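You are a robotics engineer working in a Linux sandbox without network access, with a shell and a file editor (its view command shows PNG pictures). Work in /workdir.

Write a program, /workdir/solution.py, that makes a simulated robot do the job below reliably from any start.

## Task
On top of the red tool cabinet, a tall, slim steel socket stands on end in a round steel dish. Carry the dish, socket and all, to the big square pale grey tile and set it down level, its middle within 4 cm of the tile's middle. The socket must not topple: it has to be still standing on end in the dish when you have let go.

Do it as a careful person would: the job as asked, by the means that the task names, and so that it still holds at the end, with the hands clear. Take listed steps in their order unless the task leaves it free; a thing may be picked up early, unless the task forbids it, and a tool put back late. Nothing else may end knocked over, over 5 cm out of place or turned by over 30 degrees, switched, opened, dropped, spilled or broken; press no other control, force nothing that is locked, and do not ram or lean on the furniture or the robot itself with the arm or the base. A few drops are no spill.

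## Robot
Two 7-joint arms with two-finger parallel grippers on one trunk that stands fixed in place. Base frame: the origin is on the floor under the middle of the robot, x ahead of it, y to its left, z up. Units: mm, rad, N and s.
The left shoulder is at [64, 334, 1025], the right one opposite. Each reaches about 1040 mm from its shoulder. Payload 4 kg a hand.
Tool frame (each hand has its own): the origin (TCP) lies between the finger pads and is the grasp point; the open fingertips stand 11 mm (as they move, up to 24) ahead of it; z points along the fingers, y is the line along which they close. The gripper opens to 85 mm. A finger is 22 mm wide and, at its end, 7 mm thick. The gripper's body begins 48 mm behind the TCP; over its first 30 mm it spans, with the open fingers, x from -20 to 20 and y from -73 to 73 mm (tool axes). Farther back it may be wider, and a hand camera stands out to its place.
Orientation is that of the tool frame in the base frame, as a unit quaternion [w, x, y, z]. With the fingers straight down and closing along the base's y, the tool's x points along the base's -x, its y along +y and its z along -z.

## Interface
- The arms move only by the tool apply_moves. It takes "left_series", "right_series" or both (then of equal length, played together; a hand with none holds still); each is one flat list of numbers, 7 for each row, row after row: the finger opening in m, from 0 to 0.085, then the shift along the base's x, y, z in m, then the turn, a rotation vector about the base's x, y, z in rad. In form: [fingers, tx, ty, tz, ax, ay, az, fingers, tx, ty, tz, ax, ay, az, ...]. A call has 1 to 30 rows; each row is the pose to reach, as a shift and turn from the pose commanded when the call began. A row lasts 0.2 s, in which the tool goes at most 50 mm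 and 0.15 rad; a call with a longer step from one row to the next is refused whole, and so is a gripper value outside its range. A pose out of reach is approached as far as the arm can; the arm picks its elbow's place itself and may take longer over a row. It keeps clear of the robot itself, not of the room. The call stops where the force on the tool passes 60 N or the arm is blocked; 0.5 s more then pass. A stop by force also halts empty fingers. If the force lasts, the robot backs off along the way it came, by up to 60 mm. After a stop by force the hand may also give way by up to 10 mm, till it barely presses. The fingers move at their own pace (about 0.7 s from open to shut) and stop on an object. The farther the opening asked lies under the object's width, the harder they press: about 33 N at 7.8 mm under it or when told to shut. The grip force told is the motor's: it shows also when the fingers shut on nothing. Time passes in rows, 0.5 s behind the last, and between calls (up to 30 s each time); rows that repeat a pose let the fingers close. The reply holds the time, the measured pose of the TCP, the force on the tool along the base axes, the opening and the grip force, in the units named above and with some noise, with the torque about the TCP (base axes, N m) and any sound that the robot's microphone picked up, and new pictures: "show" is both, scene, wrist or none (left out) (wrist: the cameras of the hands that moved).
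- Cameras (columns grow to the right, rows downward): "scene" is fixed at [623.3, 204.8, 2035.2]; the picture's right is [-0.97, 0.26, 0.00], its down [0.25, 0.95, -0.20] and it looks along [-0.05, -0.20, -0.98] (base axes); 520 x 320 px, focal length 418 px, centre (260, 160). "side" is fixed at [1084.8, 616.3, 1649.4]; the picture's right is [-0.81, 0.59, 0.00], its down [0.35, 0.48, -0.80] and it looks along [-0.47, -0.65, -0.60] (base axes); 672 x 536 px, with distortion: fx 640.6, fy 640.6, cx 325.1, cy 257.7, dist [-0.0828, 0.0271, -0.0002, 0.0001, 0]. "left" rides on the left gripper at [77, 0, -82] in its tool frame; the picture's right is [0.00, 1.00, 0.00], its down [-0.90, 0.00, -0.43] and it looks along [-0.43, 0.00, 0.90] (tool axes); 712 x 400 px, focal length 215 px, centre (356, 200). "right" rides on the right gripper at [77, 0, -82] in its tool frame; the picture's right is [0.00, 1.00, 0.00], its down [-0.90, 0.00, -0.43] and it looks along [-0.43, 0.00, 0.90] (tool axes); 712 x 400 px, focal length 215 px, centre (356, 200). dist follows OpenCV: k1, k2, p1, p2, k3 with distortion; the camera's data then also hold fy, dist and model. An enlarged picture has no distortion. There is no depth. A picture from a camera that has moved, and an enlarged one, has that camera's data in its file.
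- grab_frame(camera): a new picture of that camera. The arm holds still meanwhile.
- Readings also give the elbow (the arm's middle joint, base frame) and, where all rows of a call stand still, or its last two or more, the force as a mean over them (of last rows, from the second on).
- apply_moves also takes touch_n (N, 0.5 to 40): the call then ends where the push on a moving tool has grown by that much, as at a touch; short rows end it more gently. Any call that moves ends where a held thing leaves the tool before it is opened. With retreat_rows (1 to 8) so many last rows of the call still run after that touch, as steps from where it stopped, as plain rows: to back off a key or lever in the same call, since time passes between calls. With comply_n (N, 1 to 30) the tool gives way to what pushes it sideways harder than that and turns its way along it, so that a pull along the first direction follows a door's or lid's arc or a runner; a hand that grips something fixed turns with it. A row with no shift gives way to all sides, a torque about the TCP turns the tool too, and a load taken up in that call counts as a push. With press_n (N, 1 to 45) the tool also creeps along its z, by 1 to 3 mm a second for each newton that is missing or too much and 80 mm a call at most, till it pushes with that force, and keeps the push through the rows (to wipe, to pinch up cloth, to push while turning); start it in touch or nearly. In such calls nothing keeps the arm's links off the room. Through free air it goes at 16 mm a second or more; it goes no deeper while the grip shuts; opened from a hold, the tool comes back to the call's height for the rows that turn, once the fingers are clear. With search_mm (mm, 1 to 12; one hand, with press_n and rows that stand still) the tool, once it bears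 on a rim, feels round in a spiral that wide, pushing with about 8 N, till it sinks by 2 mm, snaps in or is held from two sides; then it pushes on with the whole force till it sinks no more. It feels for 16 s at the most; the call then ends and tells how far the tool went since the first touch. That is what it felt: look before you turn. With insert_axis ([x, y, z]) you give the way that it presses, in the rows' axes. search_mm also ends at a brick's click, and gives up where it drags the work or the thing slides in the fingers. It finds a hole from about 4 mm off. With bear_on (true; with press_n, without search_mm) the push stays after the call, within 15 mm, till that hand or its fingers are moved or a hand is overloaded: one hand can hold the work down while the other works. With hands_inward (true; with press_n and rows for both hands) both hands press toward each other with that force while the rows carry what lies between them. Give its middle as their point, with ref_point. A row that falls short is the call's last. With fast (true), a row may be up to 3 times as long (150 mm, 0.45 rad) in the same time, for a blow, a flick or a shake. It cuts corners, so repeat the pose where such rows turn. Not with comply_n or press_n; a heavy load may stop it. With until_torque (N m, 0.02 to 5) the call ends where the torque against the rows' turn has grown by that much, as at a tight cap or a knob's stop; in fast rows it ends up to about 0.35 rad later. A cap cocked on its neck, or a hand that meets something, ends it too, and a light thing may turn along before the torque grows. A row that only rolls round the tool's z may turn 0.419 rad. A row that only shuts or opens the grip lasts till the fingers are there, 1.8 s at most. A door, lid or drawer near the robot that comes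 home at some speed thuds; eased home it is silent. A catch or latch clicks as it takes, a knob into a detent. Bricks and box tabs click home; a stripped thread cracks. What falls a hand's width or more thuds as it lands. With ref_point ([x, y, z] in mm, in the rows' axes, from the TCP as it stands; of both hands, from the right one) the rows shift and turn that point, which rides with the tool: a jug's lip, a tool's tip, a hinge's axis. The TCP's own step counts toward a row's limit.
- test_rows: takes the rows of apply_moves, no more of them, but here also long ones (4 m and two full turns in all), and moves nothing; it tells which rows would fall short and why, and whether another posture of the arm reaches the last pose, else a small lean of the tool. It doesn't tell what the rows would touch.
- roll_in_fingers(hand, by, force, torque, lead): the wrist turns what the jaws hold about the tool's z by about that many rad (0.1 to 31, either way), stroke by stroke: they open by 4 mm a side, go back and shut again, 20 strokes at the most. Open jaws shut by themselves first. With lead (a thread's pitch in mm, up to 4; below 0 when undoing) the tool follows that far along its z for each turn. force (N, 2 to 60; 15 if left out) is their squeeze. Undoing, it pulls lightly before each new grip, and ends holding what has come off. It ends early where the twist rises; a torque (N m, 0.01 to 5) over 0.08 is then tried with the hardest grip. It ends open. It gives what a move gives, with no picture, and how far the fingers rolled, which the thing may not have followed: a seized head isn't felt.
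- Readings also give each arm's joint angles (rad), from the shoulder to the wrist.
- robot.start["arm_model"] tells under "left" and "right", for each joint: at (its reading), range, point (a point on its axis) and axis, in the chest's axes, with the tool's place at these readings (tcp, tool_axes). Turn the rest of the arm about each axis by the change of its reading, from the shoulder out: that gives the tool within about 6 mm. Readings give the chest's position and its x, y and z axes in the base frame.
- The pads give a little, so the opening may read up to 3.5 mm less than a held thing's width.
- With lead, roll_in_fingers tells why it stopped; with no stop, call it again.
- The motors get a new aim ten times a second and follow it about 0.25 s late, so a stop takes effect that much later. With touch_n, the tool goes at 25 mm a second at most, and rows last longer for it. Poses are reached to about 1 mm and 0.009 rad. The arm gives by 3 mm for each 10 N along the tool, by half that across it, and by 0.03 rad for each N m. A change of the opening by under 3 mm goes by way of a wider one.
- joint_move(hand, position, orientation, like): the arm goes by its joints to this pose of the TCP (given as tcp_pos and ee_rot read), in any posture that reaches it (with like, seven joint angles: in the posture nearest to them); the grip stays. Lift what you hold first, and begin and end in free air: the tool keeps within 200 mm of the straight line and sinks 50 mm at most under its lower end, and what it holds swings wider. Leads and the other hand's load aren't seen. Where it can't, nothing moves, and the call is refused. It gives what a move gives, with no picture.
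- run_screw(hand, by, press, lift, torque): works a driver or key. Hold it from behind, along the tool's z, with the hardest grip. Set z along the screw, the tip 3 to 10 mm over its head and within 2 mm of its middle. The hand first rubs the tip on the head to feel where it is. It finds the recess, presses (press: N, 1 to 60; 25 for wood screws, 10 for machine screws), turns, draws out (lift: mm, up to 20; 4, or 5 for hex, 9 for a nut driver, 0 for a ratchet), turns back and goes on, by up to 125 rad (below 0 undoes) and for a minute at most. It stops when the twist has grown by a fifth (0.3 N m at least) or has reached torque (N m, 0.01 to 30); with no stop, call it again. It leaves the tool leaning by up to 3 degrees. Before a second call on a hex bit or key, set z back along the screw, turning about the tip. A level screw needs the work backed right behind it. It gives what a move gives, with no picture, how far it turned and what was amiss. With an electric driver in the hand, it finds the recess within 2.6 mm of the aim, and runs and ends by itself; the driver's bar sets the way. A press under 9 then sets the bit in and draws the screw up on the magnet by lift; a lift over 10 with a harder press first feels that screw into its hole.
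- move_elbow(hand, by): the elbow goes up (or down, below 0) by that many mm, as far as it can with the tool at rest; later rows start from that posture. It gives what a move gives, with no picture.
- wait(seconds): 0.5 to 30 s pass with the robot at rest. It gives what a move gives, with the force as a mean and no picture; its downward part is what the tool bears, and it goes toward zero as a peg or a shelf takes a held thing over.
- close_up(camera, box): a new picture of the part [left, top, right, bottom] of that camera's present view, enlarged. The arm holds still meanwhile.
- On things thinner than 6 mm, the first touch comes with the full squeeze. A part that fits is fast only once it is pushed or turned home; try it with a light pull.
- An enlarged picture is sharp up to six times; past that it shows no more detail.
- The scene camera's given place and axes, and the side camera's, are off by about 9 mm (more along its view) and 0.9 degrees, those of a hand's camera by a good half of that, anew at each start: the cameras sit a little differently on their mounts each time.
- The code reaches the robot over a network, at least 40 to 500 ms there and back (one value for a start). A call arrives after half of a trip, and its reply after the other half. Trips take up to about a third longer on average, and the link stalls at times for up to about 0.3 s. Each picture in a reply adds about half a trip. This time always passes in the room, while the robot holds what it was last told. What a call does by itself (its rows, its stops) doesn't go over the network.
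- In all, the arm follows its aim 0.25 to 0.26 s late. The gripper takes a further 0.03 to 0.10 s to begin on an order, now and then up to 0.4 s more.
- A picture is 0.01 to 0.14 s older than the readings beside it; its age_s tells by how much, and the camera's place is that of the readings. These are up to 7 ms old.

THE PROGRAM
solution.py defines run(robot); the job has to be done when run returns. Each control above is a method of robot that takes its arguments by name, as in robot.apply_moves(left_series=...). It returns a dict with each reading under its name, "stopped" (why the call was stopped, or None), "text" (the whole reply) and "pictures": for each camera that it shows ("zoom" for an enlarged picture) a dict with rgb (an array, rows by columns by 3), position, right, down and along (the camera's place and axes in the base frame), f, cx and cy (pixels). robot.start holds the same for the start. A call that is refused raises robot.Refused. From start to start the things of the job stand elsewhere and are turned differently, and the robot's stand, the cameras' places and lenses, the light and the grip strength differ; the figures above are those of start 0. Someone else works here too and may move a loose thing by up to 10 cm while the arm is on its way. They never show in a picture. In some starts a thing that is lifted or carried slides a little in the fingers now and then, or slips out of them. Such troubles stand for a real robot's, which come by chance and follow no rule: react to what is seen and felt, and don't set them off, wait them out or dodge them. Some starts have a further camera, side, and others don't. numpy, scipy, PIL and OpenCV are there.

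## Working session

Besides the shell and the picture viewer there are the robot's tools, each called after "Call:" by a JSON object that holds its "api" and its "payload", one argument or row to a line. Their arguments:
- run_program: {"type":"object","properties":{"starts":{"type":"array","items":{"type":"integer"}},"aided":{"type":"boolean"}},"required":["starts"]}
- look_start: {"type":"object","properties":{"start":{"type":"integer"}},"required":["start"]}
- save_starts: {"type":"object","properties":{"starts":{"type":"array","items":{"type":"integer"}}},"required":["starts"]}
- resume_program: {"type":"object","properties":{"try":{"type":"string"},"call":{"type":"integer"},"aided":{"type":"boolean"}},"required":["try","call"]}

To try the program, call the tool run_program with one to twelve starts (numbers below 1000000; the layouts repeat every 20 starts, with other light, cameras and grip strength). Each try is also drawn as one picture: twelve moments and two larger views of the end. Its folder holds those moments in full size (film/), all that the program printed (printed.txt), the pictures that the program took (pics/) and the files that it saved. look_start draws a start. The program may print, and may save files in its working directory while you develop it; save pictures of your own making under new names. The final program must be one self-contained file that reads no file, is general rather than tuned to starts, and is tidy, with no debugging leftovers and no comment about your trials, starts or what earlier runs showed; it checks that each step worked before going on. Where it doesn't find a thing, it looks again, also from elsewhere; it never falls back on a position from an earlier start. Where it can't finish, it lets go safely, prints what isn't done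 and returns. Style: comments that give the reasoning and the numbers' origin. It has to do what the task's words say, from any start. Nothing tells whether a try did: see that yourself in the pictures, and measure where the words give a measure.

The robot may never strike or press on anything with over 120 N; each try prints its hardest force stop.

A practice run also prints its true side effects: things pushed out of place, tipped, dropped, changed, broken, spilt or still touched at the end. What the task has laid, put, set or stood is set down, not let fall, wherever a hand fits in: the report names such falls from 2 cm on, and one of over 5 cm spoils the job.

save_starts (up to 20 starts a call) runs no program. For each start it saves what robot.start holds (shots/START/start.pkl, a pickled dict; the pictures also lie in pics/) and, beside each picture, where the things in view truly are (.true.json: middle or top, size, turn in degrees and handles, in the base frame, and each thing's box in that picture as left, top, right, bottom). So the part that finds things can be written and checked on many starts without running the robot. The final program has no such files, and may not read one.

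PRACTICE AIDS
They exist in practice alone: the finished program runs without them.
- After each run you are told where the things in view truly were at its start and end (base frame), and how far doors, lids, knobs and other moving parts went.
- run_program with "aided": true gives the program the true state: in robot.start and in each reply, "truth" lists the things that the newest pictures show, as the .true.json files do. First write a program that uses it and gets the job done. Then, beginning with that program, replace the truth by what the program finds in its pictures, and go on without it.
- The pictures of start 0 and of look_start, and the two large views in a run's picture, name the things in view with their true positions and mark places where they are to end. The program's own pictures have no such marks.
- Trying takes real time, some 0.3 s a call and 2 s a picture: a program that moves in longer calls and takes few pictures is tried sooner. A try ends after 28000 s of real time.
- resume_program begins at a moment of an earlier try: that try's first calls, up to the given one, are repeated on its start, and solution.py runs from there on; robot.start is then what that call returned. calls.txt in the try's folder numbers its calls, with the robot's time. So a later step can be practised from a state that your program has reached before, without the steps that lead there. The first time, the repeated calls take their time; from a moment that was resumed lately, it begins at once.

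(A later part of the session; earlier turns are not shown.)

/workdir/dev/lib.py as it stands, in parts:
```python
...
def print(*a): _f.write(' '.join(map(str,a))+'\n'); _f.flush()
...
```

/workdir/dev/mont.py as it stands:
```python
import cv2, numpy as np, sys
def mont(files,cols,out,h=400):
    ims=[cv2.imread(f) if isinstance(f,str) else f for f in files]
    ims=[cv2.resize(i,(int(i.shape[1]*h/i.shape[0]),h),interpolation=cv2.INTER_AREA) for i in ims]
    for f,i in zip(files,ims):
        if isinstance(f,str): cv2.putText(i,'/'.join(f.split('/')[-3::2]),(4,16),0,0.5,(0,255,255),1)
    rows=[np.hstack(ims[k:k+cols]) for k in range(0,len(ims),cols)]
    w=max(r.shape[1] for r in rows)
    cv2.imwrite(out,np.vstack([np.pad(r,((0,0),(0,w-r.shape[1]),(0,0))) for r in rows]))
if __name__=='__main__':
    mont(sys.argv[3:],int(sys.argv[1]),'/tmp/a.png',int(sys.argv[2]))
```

```bash
cd /workdir; ls runs/009_start22/pics/*.png | xargs -n1 basename | tr '\n' ' '; P=runs/009_start22/pics; F=($(ls $P/*_left.png)); G=($(ls $P/*_right.png)); python3 dev/mont.py 2 360 ${F[1]} ${G[1]} ${F[2]} ${G[2]} ${F[3]} ${G[3]}
```

```text
000_left.png 000_right.png 000_scene.png 000_side.png 002_left.png 002_right.png 002_scene.png 012_left.png 012_right.png 012_scene.png 025_left.png 025_right.png 025_scene.png 
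```

View /tmp/a.png

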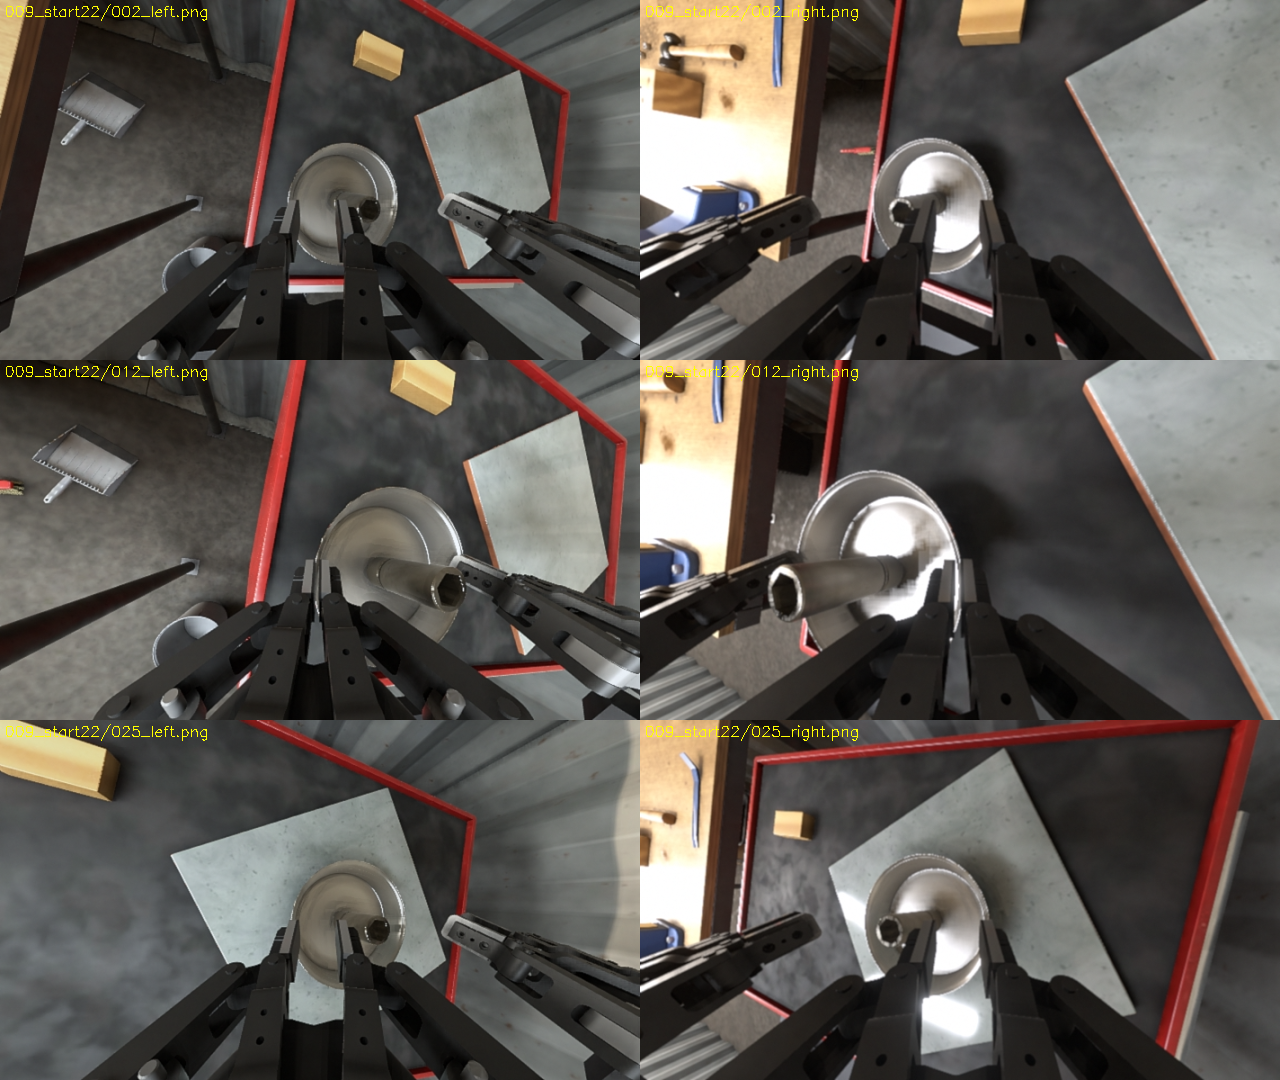

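```bash
cd /workdir; ls; ls dev runs; cat dev/lib.py dev/lib2.py dev/aided2.py
```

```text
dev
pics
runs
shots
solution.py
start0
dev:
aided.py
aided2.py
exp1.py
exp2.py
lib.py
lib2.py
mont.py
sum2.py
sumaid.py

runs:
002_start0
003_start0
004_start0
004_start1
004_start10
004_start11
004_start2
004_start3
004_start4
004_start5
004_start6
004_start7
004_start8
004_start9
005_start5
006_start1
006_start11
006_start12
006_start13
006_start14
006_start15
006_start16
006_start17
006_start3
006_start6
006_start7
006_start9
007_start17
008_start0
008_start11
008_start15
008_start9
009_start18
009_start19
009_start20
009_start21
009_start22
009_start23
009_start24
009_start25
009_start26
009_start27
009_start28
009_start29
import numpy as np, pickle
_f=open('trace.txt','w')
def print(*a): _f.write(' '.join(map(str,a))+'\n'); _f.flush()
from scipy.spatial.transform import Rotation as Rot
def R_of(q): return Rot.from_quat([q[1],q[2],q[3],q[0]]).as_matrix()
def q_of(R):
    x,y,z,w=Rot.from_matrix(R).as_quat(); return [w,x,y,z]
def unit(v): return np.array(v,float)/np.linalg.norm(v)
UP=np.array([0,0,1.])
def grasp_frame(az,side,lean,slant):
    """az: heading of the lean (deg); side=+1: grasp on the dish's left as seen along the heading"""
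    a,l,s=np.radians([az,lean,slant])
    t=np.array([np.cos(a),np.sin(a),0]); rad=side*np.cross(UP,t)
    n=rad*np.cos(s)-UP*np.sin(s); dn=-(UP*np.cos(s)+rad*np.sin(s))
    z=dn*np.cos(l)+t*np.sin(l); x=t*np.cos(l)-dn*np.sin(l); y=np.cross(z,x)
    return np.column_stack([x,y,z]),t,rad,dn
class Arm:
    def __init__(s,robot,hand):
        s.robot=robot; s.h=hand; s.last=robot.start; s.g=85.; s.log=[]; s.T={t['name']:t for t in robot.start.get('truth',[])}
    @property
    def p(s): return np.array(s.last[s.h+'_tcp_pos'])
    @property
    def R(s): return R_of(s.last[s.h+'_ee_rot'])
    def rep(s,tag):
        r=s.last;h=s.h
        print(tag,'t',r['time_s'],'p',r[h+'_tcp_pos'],'F',r[h+'_contact_force'],'T',r[h+'_torque'],'w',r[h+'_grip_width'],r[h+'_finger_force'],'stop',r['stopped'])
        extra=[l for l in r['text'].split('\n') if not l.startswith(('time_s','left_','right_','chest','left joints','right joints'))]
        if extra: print('    ',extra)
        T={t['name']:t for t in r.get('truth',[])}
        s.T.update(T)
        print('        '+' | '.join(f"{k.split()[-1]} {T[k]['centre']} y{T[k]['yaw']} t{T[k]['tilt']}" for k in ('steel parts dish','deep socket','glazed floor tile') if k in T))
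    def go(s,p=None,R=None,g=None,v=150,w=0.6,hold=0,tag='',**kw):
        p=s.p if p is None else np.array(p,float); R=s.R if R is None else R
        if g is not None: s.g=g
        dp=p-s.p; rv=Rot.from_matrix(R@s.R.T).as_rotvec()
        n=int(np.ceil(max(np.linalg.norm(dp)/v,np.linalg.norm(rv)/w,0.2)/0.2))
        n=min(n,30-hold)
        u=np.arange(1,n+1)/n
        if np.linalg.norm(rv)/n<0.09 and np.linalg.norm(dp)/n<30: u=(1-np.cos(np.pi*u))/2
        u=np.r_[u,np.ones(hold)]
        rows=[]
        for k in u: rows+=[s.g/1000,*(dp*k/1000),*(rv*k)]
        s.last=s.robot.apply_moves(**{s.h+'_series':[float(x) for x in rows]},**kw); s.log.append(s.last); s.rep(tag)
        return s.last

    def fingers(s,ws,tag='',**kw):
        rows=[]
        for w in ws: rows+=[w/1000,0,0,0,0,0,0]
        s.g=ws[-1]
        s.last=s.robot.apply_moves(**{s.h+'_series':[float(x) for x in rows]},**kw); s.log.append(s.last); s.rep(tag)
        return s.last
Rz=lambda a:Rot.from_euler('z',a,degrees=True).as_matrix()
def pose(d,az,lean,slant=20,depth=10,side=1):
    R,t,rad,dn=grasp_frame(az,side,lean,slant)
    l=np.radians(lean)
    low=24*np.cos(l)+11*np.sin(l); ahead=24*np.sin(l)-11*np.cos(l)
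    return np.array(d)+rad*69+[0,0,-14]+dn*(depth-low)-t*ahead,R
def turn(A):
    j7=A.last[A.h+'_joint angles'][6]
    A.go([420,300,1190],Rz(120*np.sign(j7))@A.R,tag='turn')
HANDS=('left','right'); SIDE={'left':1,'right':-1}
class Both:
    def __init__(s,robot):
        s.robot=robot; s.last=robot.start; s.g={h:85. for h in HANDS}; s.log=[]; s.T={t['name']:t for t in robot.start.get('truth',[])}
    def p(s,h): return np.array(s.last[h+'_tcp_pos'])
    def R(s,h): return R_of(s.last[h+'_ee_rot'])
    def rep(s,tag):
        r=s.last
        T={t['name']:t for t in r.get('truth',[])}; s.T.update(T)
        extra=[l[:110] for l in r['text'].split('\n') if not l.startswith(('time_s','left_','right_','chest','left joints','right joints'))]
        f=lambda v:'('+','.join(f'{x:.0f}' for x in v)+')'
        line=f"{tag} t{r['time_s']:.0f} "+' '.join(f"{h[0].upper()} z{r[h+'_tcp_pos'][2]:.0f} F{f(r[h+'_contact_force'])} w{r[h+'_grip_width']} g{r[h+'_finger_force']:.0f}" for h in HANDS)
        if 'steel parts dish' in T:
            D=T['steel parts dish']; line+=f" | D{f(D['centre'])} y{D['yaw']:.0f} t{D['tilt']}"
            if 'deep socket' in T: line+=f" S{f(np.array(T['deep socket']['centre'])-D['centre'])} t{T['deep socket']['tilt']}"
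        if 'glazed floor tile' in T: line+=' T'+f(T['glazed floor tile']['centre'][:2])
        print(line,extra or '')
    def go(s,tg={},g=None,v=150,w=0.6,hold=0,tag='',base=None,**kw):
        if g is not None: s.g={h:g for h in HANDS}
        d={}
        for h in HANDS:
            p0,R0=base[h] if base else (s.p(h),s.R(h))
            p,R=tg.get(h,(p0,R0))
            d[h]=(np.array(p)-p0,Rot.from_matrix(R@R0.T).as_rotvec())
        L=max(np.linalg.norm(x[0]) for x in d.values()); A=max(np.linalg.norm(x[1]) for x in d.values())
        n=min(int(np.ceil(max(L/v,A/w,0.2)/0.2)),30-hold)
        u=np.arange(1,n+1)/n
        if A/n<0.09 and L/n<30: u=(1-np.cos(np.pi*u))/2
        u=np.r_[u,np.ones(hold)]
        ser={h+'_series':[float(x) for k in u for x in (s.g[h]/1000,*(d[h][0]*k/1000),*(d[h][1]*k))] for h in HANDS}
        s.last=s.robot.apply_moves(**ser,**kw); s.log.append(s.last); s.rep(tag)
        return s.last
    def shift(s,dv,**kw):
        return s.go({h:(s.p(h)+dv,s.R(h)) for h in HANDS},**kw)
SH={'left':np.array([62,333,1025.]),'right':np.array([62,-333,1025.])}
def plan2(d,g):
    for lean in (25,30,35,40,45,50,55):
        best=None
        for az in range(-30,31,5):
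            w=0
            for h in HANDS:
              for c in (d,g):
                P,R=pose(c,az,lean,side=SIDE[h])
                w=max(w,np.linalg.norm(P+[0,0,70]-309.5*R[:,2]-SH[h]))
            if best is None or w<best[0]: best=(w,az,lean)
        if best[0]<690: return best
    return best
def turn2(B):
    tg={}
    for h in HANDS:
        m=B.robot.start['arm_model'][h]
        tg[h]=(np.array([400,SIDE[h]*250,1190]),Rot.from_rotvec(-np.radians(120)*np.sign(m['at'][6])*np.array(m['axis'][6])).as_matrix()@B.R(h))
    B.go(tg,tag='turn')
def run(robot):
    B=Both(robot)
    B.rep('start')
    dish=lambda:np.r_[B.T['steel parts dish']['centre'][:2],1002.]
    tile=lambda:np.r_[B.T['glazed floor tile']['centre'][:2],1011.]
    w,az,lean=plan2(dish(),tile()); print('plan',w,az,lean)
    def at(c,up=0):
        o={}
        for h in HANDS:
            P,R=pose(c,az,lean,side=SIDE[h]); o[h]=(P+[0,0,up],R)
        return o
    turn2(B)
    B.go(at(dish(),100),g=26,tag='hover',show='both')
    B.go(at(dish(),50),tag='hover2')
    B.go(at(dish(),3),v=40,tag='down',touch_n=3)
    B.go(g=12,hold=1,tag='c12')
    B.go(at(dish(),0),v=10,tag='seat')
    for g in (9,6,0): B.go(g=g,hold=1,tag=f'c{g}')
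    B.shift(np.array([0,0,22]),v=15,hold=4,tag='lift',show='both')
    way=(tile()-dish())*[1,1,0]
    for k in range(5):
        B.shift(way/5,v=40,hold=3,tag='carry')
    for k in range(10):
        r=B.shift(np.array([0,0,-2.5 if k else -8]),v=8,hold=4,tag='lower')
        if r['left_contact_force'][2]+r['right_contact_force'][2]>-1: break
    for g in (9,12,26): B.go(g=g,hold=1,tag=f'o{g}')
    B.shift(np.array([0,0,80]),v=60,tag='up',show='both')
    pickle.dump([robot.start]+B.log,open('log.pkl','wb'))
```

```bash
cd /workdir; cat dev/mont.py dev/sum2.py; cat shots/0/pics/000_scene.true.json; ls shots/0/pics; cat shots/0/pics/000_scene.json
```

```text
import cv2, numpy as np, sys
def mont(files,cols,out,h=400):
    ims=[cv2.imread(f) if isinstance(f,str) else f for f in files]
    ims=[cv2.resize(i,(int(i.shape[1]*h/i.shape[0]),h),interpolation=cv2.INTER_AREA) for i in ims]
    for f,i in zip(files,ims):
        if isinstance(f,str): cv2.putText(i,'/'.join(f.split('/')[-3::2]),(4,16),0,0.5,(0,255,255),1)
    rows=[np.hstack(ims[k:k+cols]) for k in range(0,len(ims),cols)]
    w=max(r.shape[1] for r in rows)
    cv2.imwrite(out,np.vstack([np.pad(r,((0,0),(0,w-r.shape[1]),(0,0))) for r in rows]))
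if __name__=='__main__':
    mont(sys.argv[3:],int(sys.argv[1]),'/tmp/a.png',int(sys.argv[2]))
import sys,glob,re,numpy as np
for d in sorted(glob.glob(f'/workdir/runs/{sys.argv[1]}_start*'),key=lambda s:int(s.split('start')[-1])):
    out=[];pd=pt=None
    for l in open(d+'/trace.txt'):
        m=re.match(r'(\w+) t(\d+) L z(\d+) F\((.*?)\) w(\S+) g(\S+) R z(\d+) F\((.*?)\) w(\S+) g(\S+) \| D\((.*?)\) y(\S+) t(\d+)(?: S\((.*?)\) t(\d+))?(?: T\((.*?)\))?(.*)',l)
        if not m: continue
        tag,t,zl,Fl,wl,gl,zr,Fr,wr,gr,D,y,tl,S,st,T,ex=m.groups(); D=np.array(eval(D))
        if tag in('turn','hover','hover2','down','c12','seat') and pd is not None and np.abs(D-pd).max()>2: out.append(f'DISH MOVED {tag} t{t} {D-pd} y{y} S{S}')
        pd=D
        if T:
            T=np.array(eval(T))
            if pt is not None and np.abs(T-pt).max()>2: out.append(f'TILE MOVED {tag} t{t} {T-pt}')
            pt=T
        if tag=='c0': out.append(f'g{gl},{gr} w{wl},{wr}')
        if tag in('c0','lift','carry'): out.append(f"{D[2]-(int(zl)+int(zr))/2:.0f}/{tl}")
        if tag=='up': out.append(f'S({S}) t{st}')
        if ex.strip(): out.append(f'!!{tag}{ex[:120]}')
    print(d.split('_')[-1],' '.join(out))
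{"time_s": 0.0, "things": [{"name": "steel parts dish", "centre": [707.0, 230.0, 981.0], "size": [150.0, 146.0, 42.0], "yaw": -90.0, "tilt": 0, "foot_top_z": [960.0, 1002.0], "box": [198, 238, 262, 304]}, {"name": "glazed floor tile", "centre": [740.0, -80.0, 964.0], "size": [300.0, 300.0, 9.0], "yaw": 119.0, "tilt": 0, "foot_top_z": [960.0, 969.0], "box": [107, 76, 271, 237]}, {"name": "deep socket", "centre": [707.0, 230.0, 1011.0], "size": [28.0, 28.0, 74.0], "yaw": -90.0, "tilt": 0, "foot_top_z": [974.0, 1048.0], "box": [222, 264, 237, 278]}]}000_left.json
000_left.png
000_left.true.json
000_right.json
000_right.png
000_right.true.json
000_scene.json
000_scene.png
000_scene.true.json
000_side.json
000_side.png
000_side.true.json
{"position": [623.3, 204.8, 2035.2], "right": [-0.9662, 0.2577, 0.0], "down": [0.2523, 0.946, -0.2033], "along": [-0.0524, -0.1965, -0.9791], "f": 418.0, "cx": 260.0, "cy": 160.0, "age_s": 0.066}
```

```bash
cd /workdir; python dev/mont.py 4 300 $(for i in $(seq 0 19); do echo shots/$i/pics/000_scene.png; done); cp /tmp/a.png /tmp/scene.png; python - <<'E'
import pickle,cv2,numpy as np,sys
sys.path.insert(0,'dev')
from mont import mont
ims=[]
for s in (18,20,23):
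    L=pickle.load(open(f'runs/009_start{s}/log.pkl','rb'))
    for r in L[1:]:
        if r.get('pictures'):
            ims+= [r['pictures'][h]['rgb'][:,:,::-1].copy() for h in ('left','right')]
mont(ims[:12],2,'/tmp/w.png',400)
E
```

```text
(no output)
```

View /tmp/scene.png

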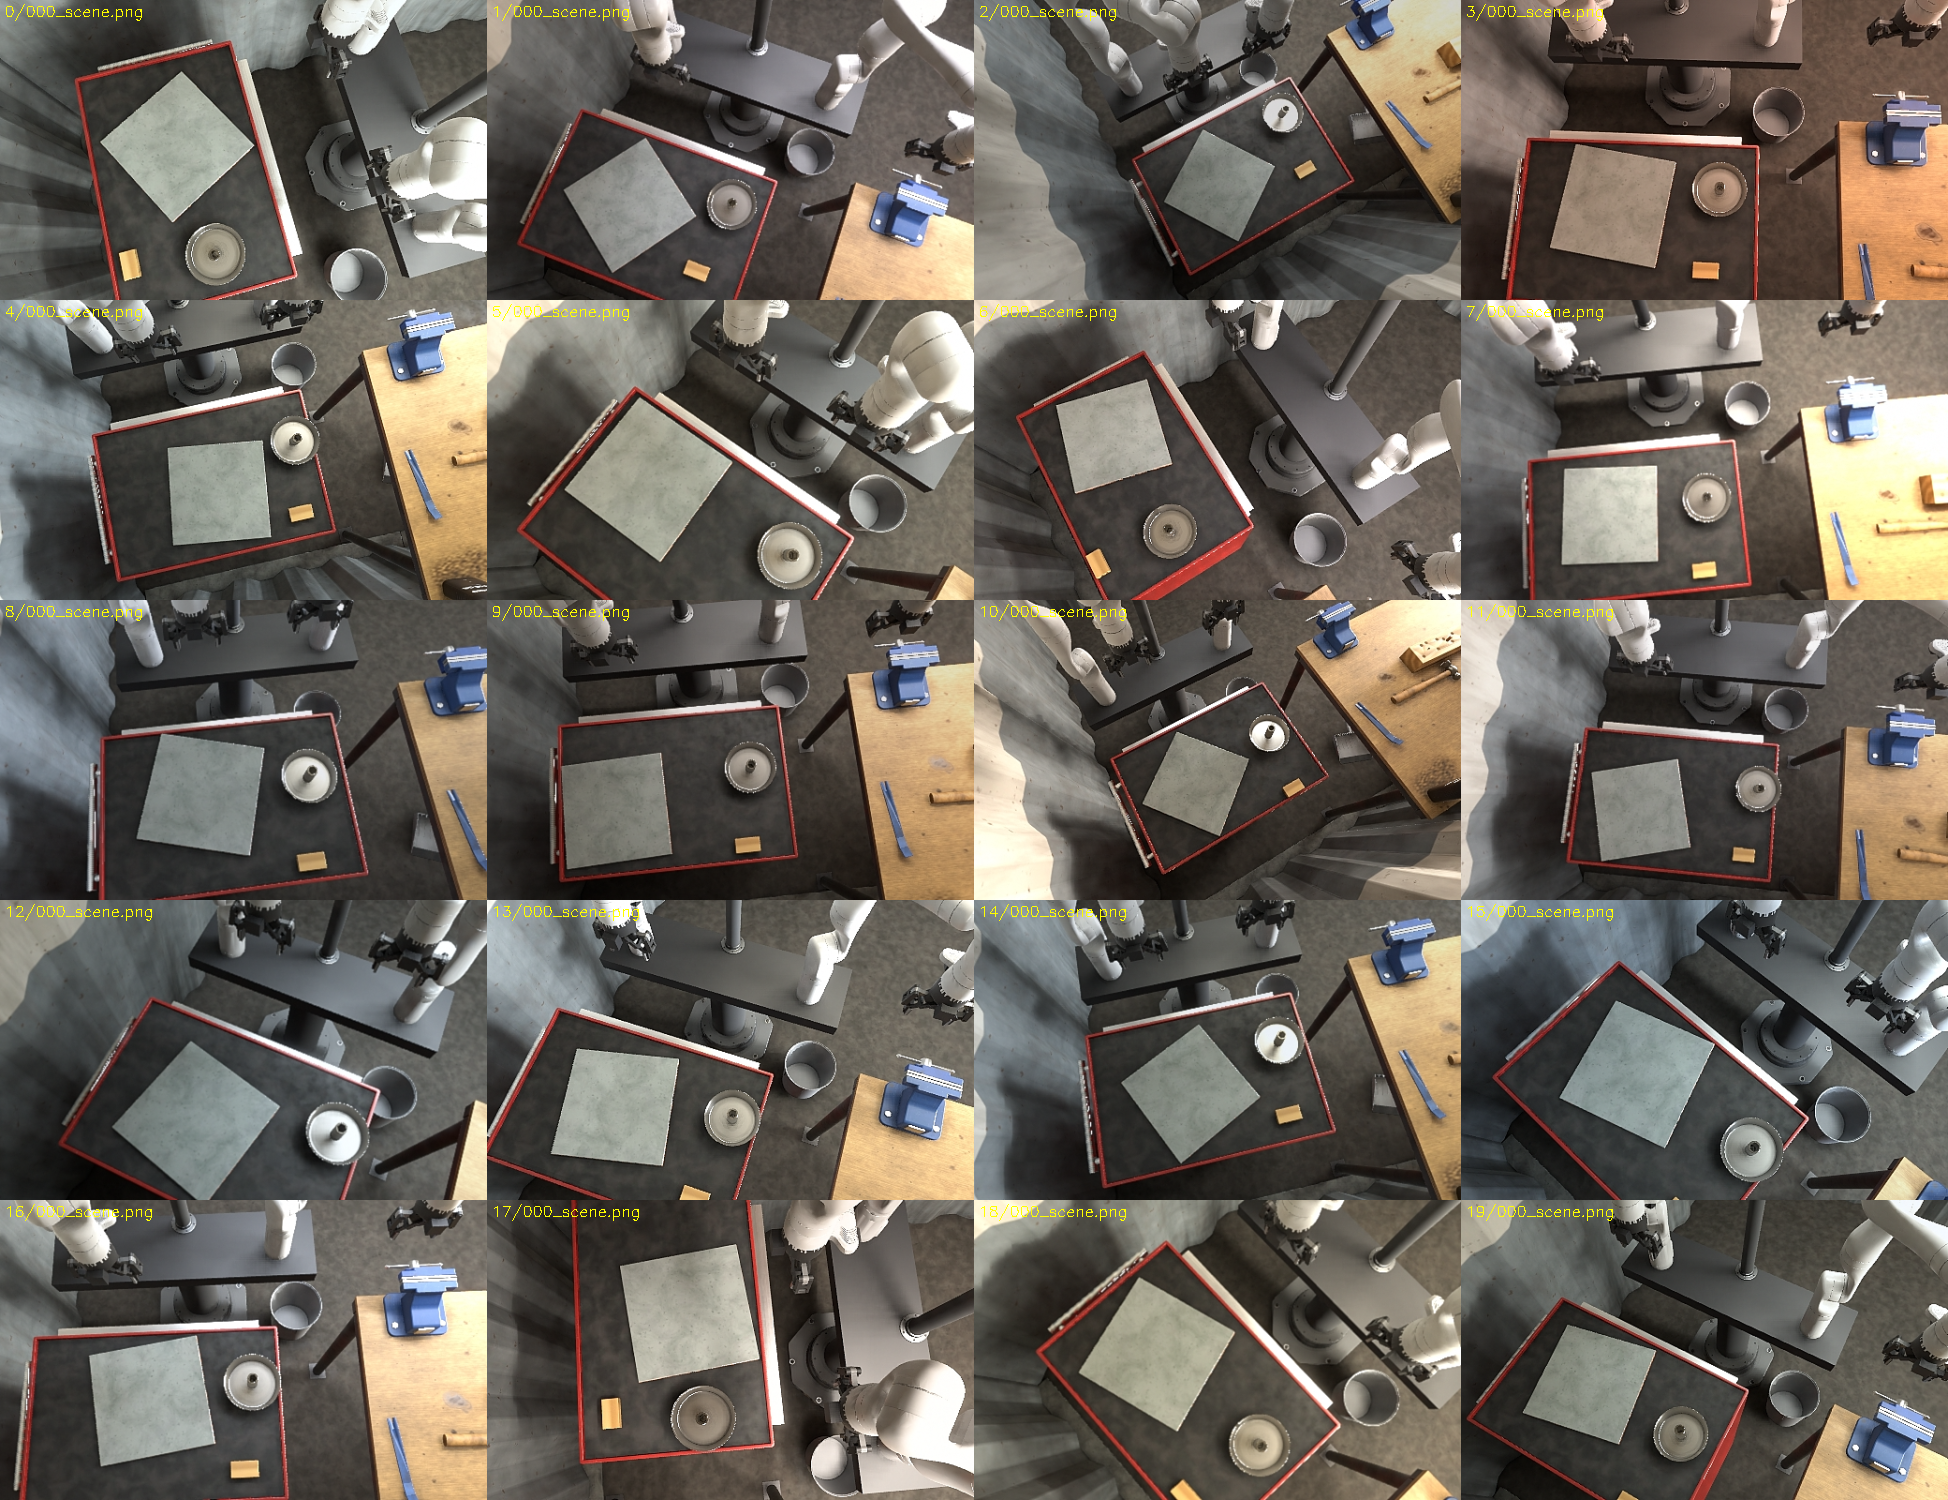

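View /tmp/w.png

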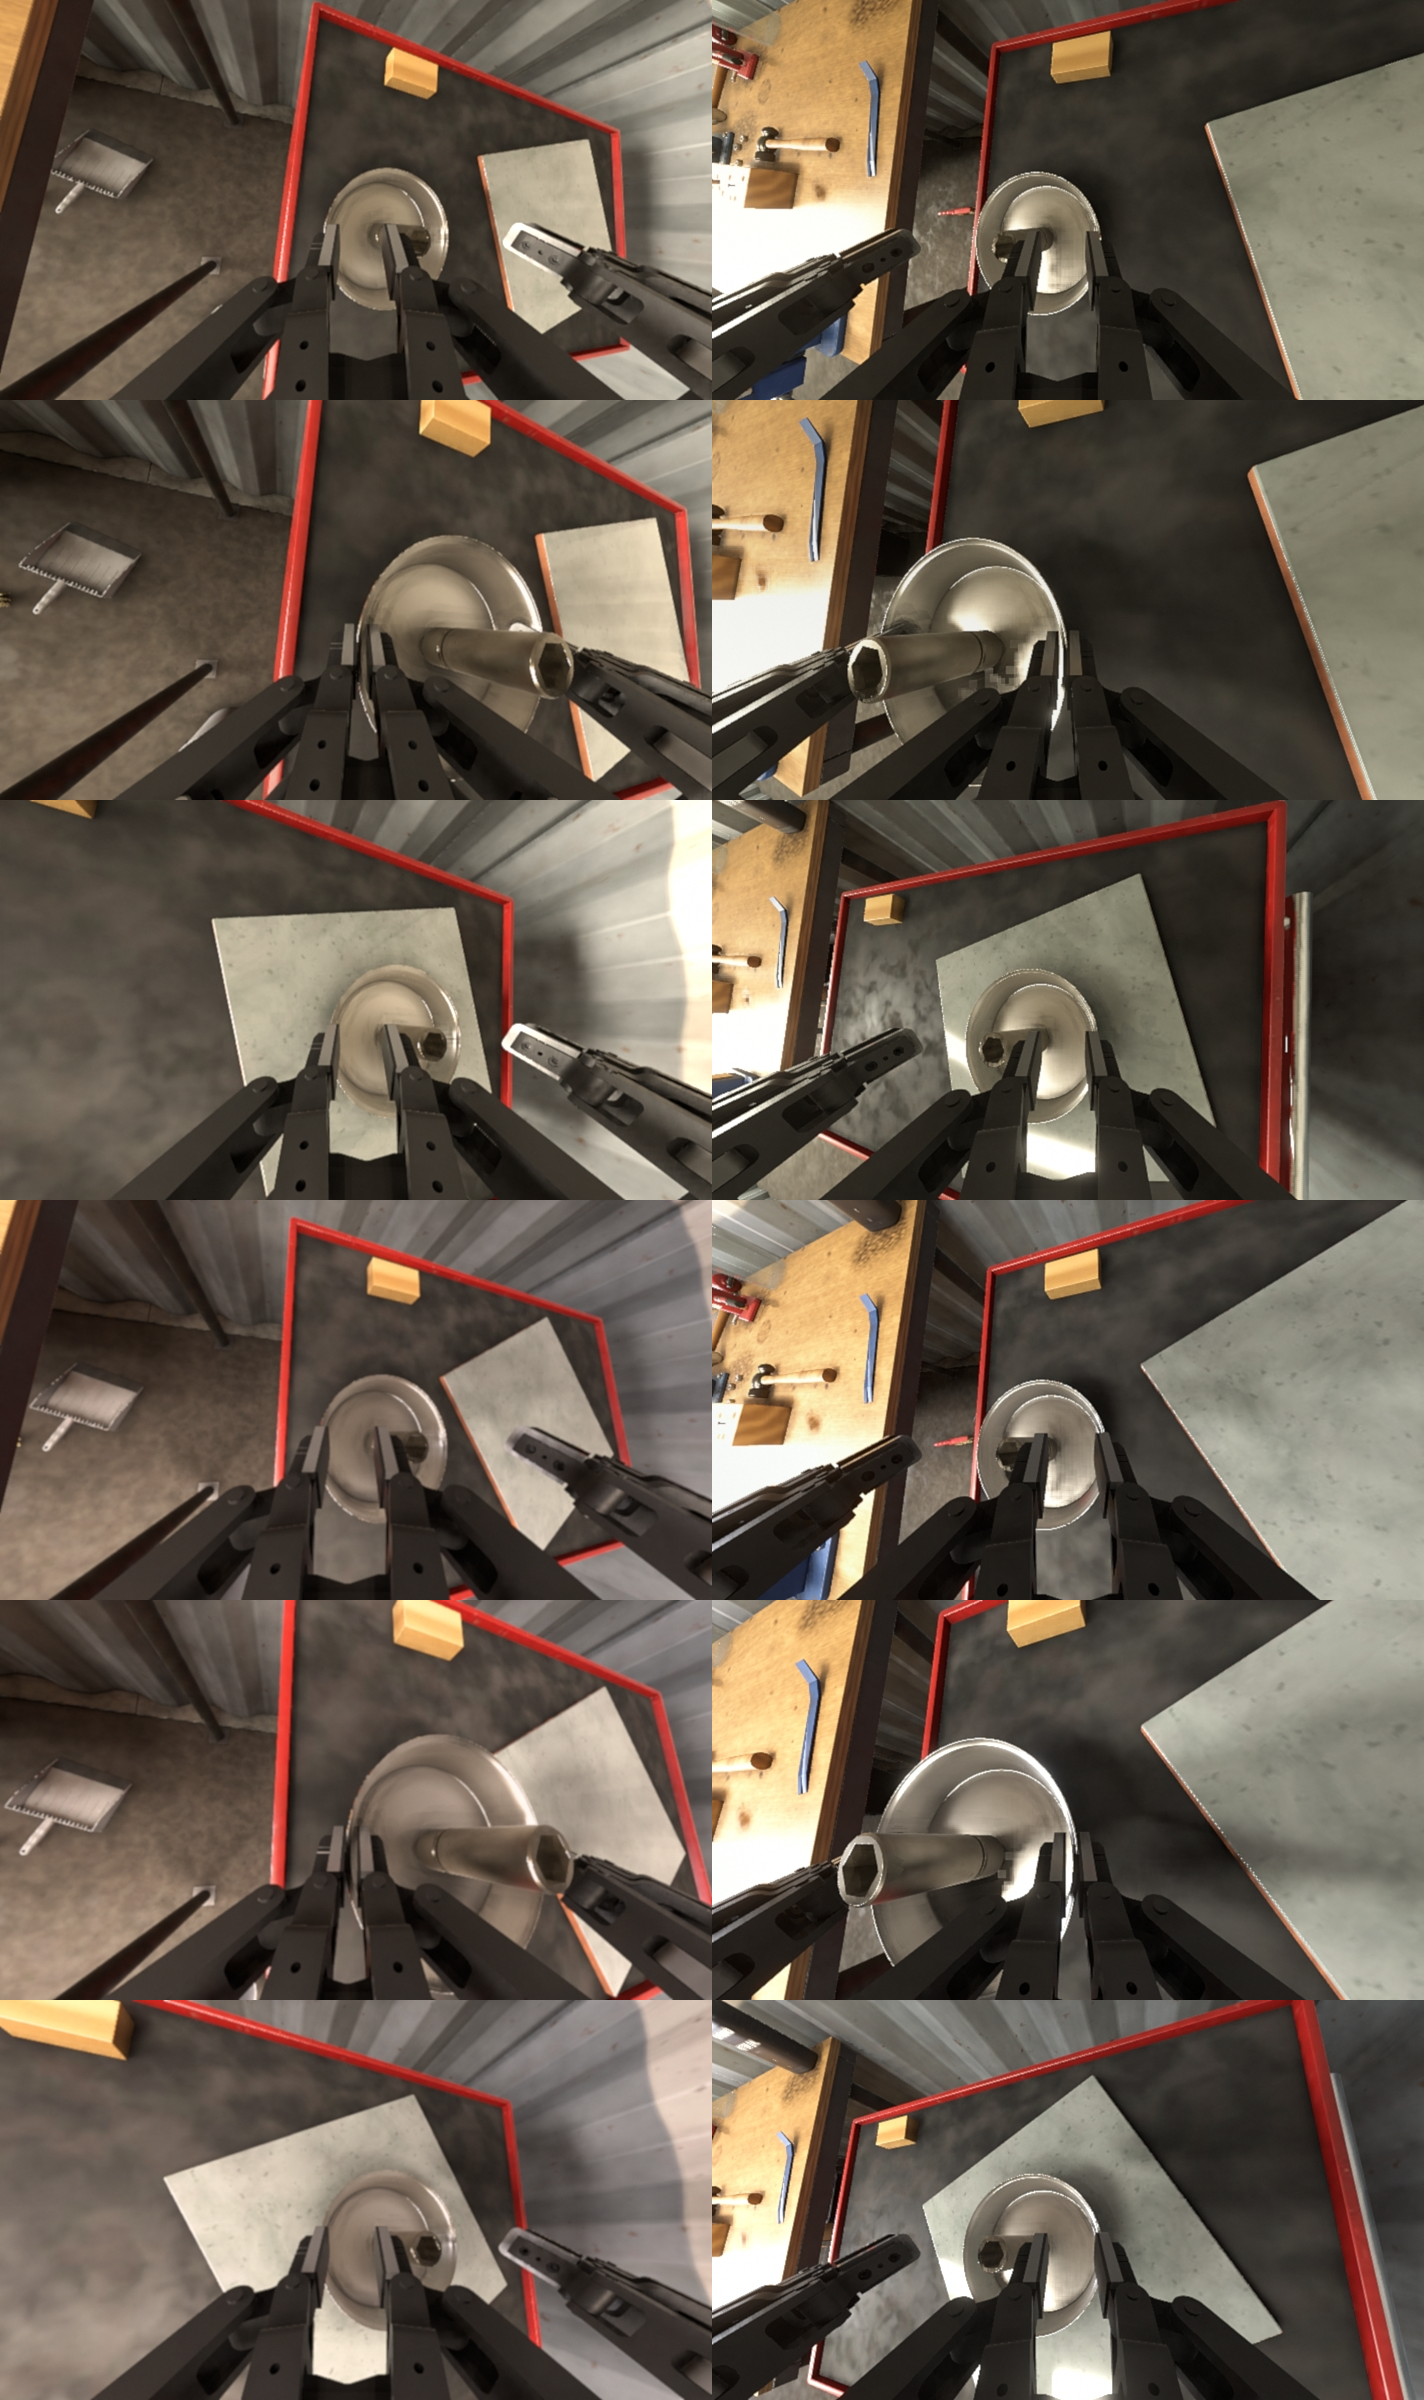

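```bash
cd /workdir; python - <<'E'
import pickle,cv2,numpy as np,sys,glob
for s in range(20):
    S=pickle.load(open(f'shots/{s}/start.pkl','rb'))
    print(s,{k:(v['rgb'].shape[:2],round(v['f']),v.get('model'),'dist' in v) for k,v in S['pictures'].items()}, np.round(S['left_tcp_pos']),np.round(S['right_tcp_pos']))
for s in range(20,30):
    S=pickle.load(open(f'runs/009_start{s}/log.pkl','rb'))[0]
    print(s,{k:(v['rgb'].shape[:2],round(v['f']),v.get('model'),'dist' in v) for k,v in S['pictures'].items()})
print({k:v for k,v in S['pictures']['left'].items() if k!='rgb'})
L=pickle.load(open(f'runs/009_start23/log.pkl','rb'))
R=[r for r in L[1:] if r.get('pictures')]
ims=[]
for r in R:
    ims.append(np.hstack([cv2.resize(r['pictures'][h]['rgb'][110:330,x0:x0+280,::-1],None,fx=3,fy=3,interpolation=cv2.INTER_CUBIC) for h,x0 in (('left',300),('right',130))]))
cv2.imwrite('/tmp/a.png',np.vstack(ims))
E
```

```text
0 {'scene': ((320, 520), 418, None, False), 'right': ((400, 712), 215, None, False), 'left': ((400, 712), 215, None, False), 'side': ((536, 672), 641, 'radial', True)} [ 328.  183. 1205.] [ 357. -119. 1229.]
1 {'scene': ((320, 520), 414, None, False), 'right': ((400, 712), 215, None, False), 'left': ((400, 712), 215, None, False), 'side': ((536, 672), 678, 'radial', True)} [ 322.  561. 1205.] [ 344. -153. 1205.]
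2 {'scene': ((320, 520), 316, None, False), 'right': ((400, 712), 215, None, False), 'left': ((400, 712), 215, None, False), 'side': ((536, 672), 597, 'radial', True)} [ 360.  110. 1205.] [ 349. -139. 1205.]
3 {'scene': ((320, 520), 440, None, False), 'right': ((400, 712), 215, None, False), 'left': ((400, 712), 215, None, False), 'side': ((536, 672), 570, 'radial', True)} [ 304.  581. 1205.] [ 360. -107. 1205.]
4 {'scene': ((320, 520), 359, None, False), 'right': ((400, 712), 215, None, False), 'left': ((400, 712), 215, None, False), 'side': ((536, 672), 507, 'radial', True)} [ 353.  295. 1205.] [ 373.  -48. 1232.]
5 {'scene': ((320, 520), 440, None, False), 'right': ((400, 712), 215, None, False), 'left': ((400, 712), 215, None, False), 'side': ((536, 672), 648, 'radial', True)} [ 352.  133. 1230.] [ 351. -135. 1205.]
6 {'scene': ((320, 520), 428, None, False), 'right': ((400, 712), 215, None, False), 'left': ((400, 712), 215, None, False), 'side': ((536, 672), 537, 'radial', True)} [ 315.  570. 1205.] [ 338. -166. 1205.]
7 {'scene': ((320, 520), 390, None, False), 'right': ((400, 712), 215, None, False), 'left': ((400, 712), 215, None, False), 'side': ((536, 672), 632, 'radial', True)} [ 307.  578. 1240.] [ 351. -135. 1205.]
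8 {'scene': ((320, 520), 391, None, False), 'right': ((400, 712), 215, None, False), 'left': ((400, 712), 215, None, False), 'side': ((536, 672), 678, 'radial', True)} [ 338.  165. 1205.] [ 354. -126. 1205.]
9 {'scene': ((320, 520), 425, None, False), 'right': ((400, 712), 215, None, False), 'left': ((400, 712), 215, None, False), 'side': ((536, 672), 509, 'radial', True)} [ 324.  561. 1205.] [ 346. -148. 1227.]
10 {'scene': ((320, 520), 300, None, False), 'right': ((400, 712), 215, None, False), 'left': ((400, 712), 215, None, False), 'side': ((536, 672), 617, 'radial', True)} [ 331.  180. 1205.] [ 344. -151. 1225.]
11 {'scene': ((320, 520), 371, None, False), 'right': ((400, 712), 215, None, False), 'left': ((400, 712), 215, None, False), 'side': ((536, 672), 648, 'radial', True)} [ 322.  562. 1205.] [ 326. -188. 1205.]
12 {'scene': ((320, 520), 440, None, False), 'right': ((400, 712), 215, None, False), 'left': ((400, 712), 215, None, False), 'side': ((536, 672), 678, 'radial', True)} [ 320.  198. 1235.] [ 361. -105. 1233.]
13 {'scene': ((320, 520), 440, None, False), 'right': ((400, 712), 215, None, False), 'left': ((400, 712), 215, None, False), 'side': ((536, 672), 678, 'radial', True)} [ 293.  591. 1205.] [ 346. -148. 1205.]
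14 {'scene': ((320, 520), 360, None, False), 'right': ((400, 712), 215, None, False), 'left': ((400, 712), 215, None, False), 'side': ((536, 672), 678, 'radial', True)} [ 325.  189. 1205.] [ 348. -142. 1205.]
15 {'scene': ((320, 520), 440, None, False), 'right': ((400, 712), 215, None, False), 'left': ((400, 712), 215, None, False), 'side': ((536, 672), 471, 'radial', True)} [ 330.  181. 1205.] [ 357. -118. 1205.]
16 {'scene': ((320, 520), 440, None, False), 'right': ((400, 712), 215, None, False), 'left': ((400, 712), 215, None, False), 'side': ((536, 672), 440, 'radial', True)} [ 283.  600. 1205.] [ 364.  -94. 1205.]
17 {'scene': ((320, 520), 440, None, False), 'right': ((400, 712), 215, None, False), 'left': ((400, 712), 215, None, False), 'side': ((536, 672), 678, 'radial', True)} [ 310.  214. 1205.] [ 369.  -74. 1205.]
18 {'scene': ((320, 520), 440, None, False), 'right': ((400, 712), 215, None, False), 'left': ((400, 712), 215, None, False), 'side': ((536, 672), 678, 'radial', True)} [ 345.  150. 1205.] [ 338. -166. 1205.]
19 {'scene': ((320, 520), 421, None, False), 'right': ((400, 712), 215, None, False), 'left': ((400, 712), 215, None, False), 'side': ((536, 672), 441, 'radial', True)} [ 326.  558. 1205.] [ 327. -186. 1205.]
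20 {'scene': ((320, 520), 440, None, False), 'right': ((400, 712), 215, None, False), 'left': ((400, 712), 215, None, False), 'side': ((536, 672), 678, 'radial', True)}
21 {'scene': ((320, 520), 383, None, False), 'right': ((400, 712), 215, None, False), 'left': ((400, 712), 215, None, False), 'side': ((536, 672), 465, 'radial', True)}
22 {'scene': ((320, 520), 386, None, False), 'right': ((400, 712), 215, None, False), 'left': ((400, 712), 215, None, False), 'side': ((536, 672), 678, 'radial', True)}
23 {'scene': ((320, 520), 440, None, False), 'right': ((400, 712), 215, None, False), 'left': ((400, 712), 215, None, False), 'side': ((536, 672), 678, 'radial', True)}
24 {'scene': ((320, 520), 440, None, False), 'right': ((400, 712), 215, None, False), 'left': ((400, 712), 215, None, False), 'side': ((536, 672), 500, 'radial', True)}
25 {'scene': ((320, 520), 323, None, False), 'right': ((400, 712), 215, None, False), 'left': ((400, 712), 215, None, False), 'side': ((536, 672), 664, 'radial', True)}
26 {'scene': ((320, 520), 397, None, False), 'right': ((400, 712), 215, None, False), 'left': ((400, 712), 215, None, False), 'side': ((536, 672), 678, 'radial', True)}
27 {'scene': ((320, 520), 346, None, False), 'right': ((400, 712), 215, None, False), 'left': ((400, 712), 215, None, False), 'side': ((536, 672), 663, 'radial', True)}
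28 {'scene': ((320, 520), 440, None, False), 'right': ((400, 712), 215, None, False), 'left': ((400, 712), 215, None, False), 'side': ((536, 672), 678, 'radial', True)}
29 {'scene': ((320, 520), 357, None, False), 'right': ((400, 712), 215, None, False), 'left': ((400, 712), 215, None, False), 'side': ((536, 672), 602, 'radial', True)}
{'position': array([ 246.7,  560.4, 1286.8]), 'right': array([ 1.0e-04,  1.0e+00, -2.7e-03]), 'down': array([0.9027, 0.0011, 0.4304]), 'along': array([ 0.4304, -0.0025, -0.9027]), 'f': 214.8, 'cx': 356.0, 'cy': 200.0, 'age_s': 0.031}
```

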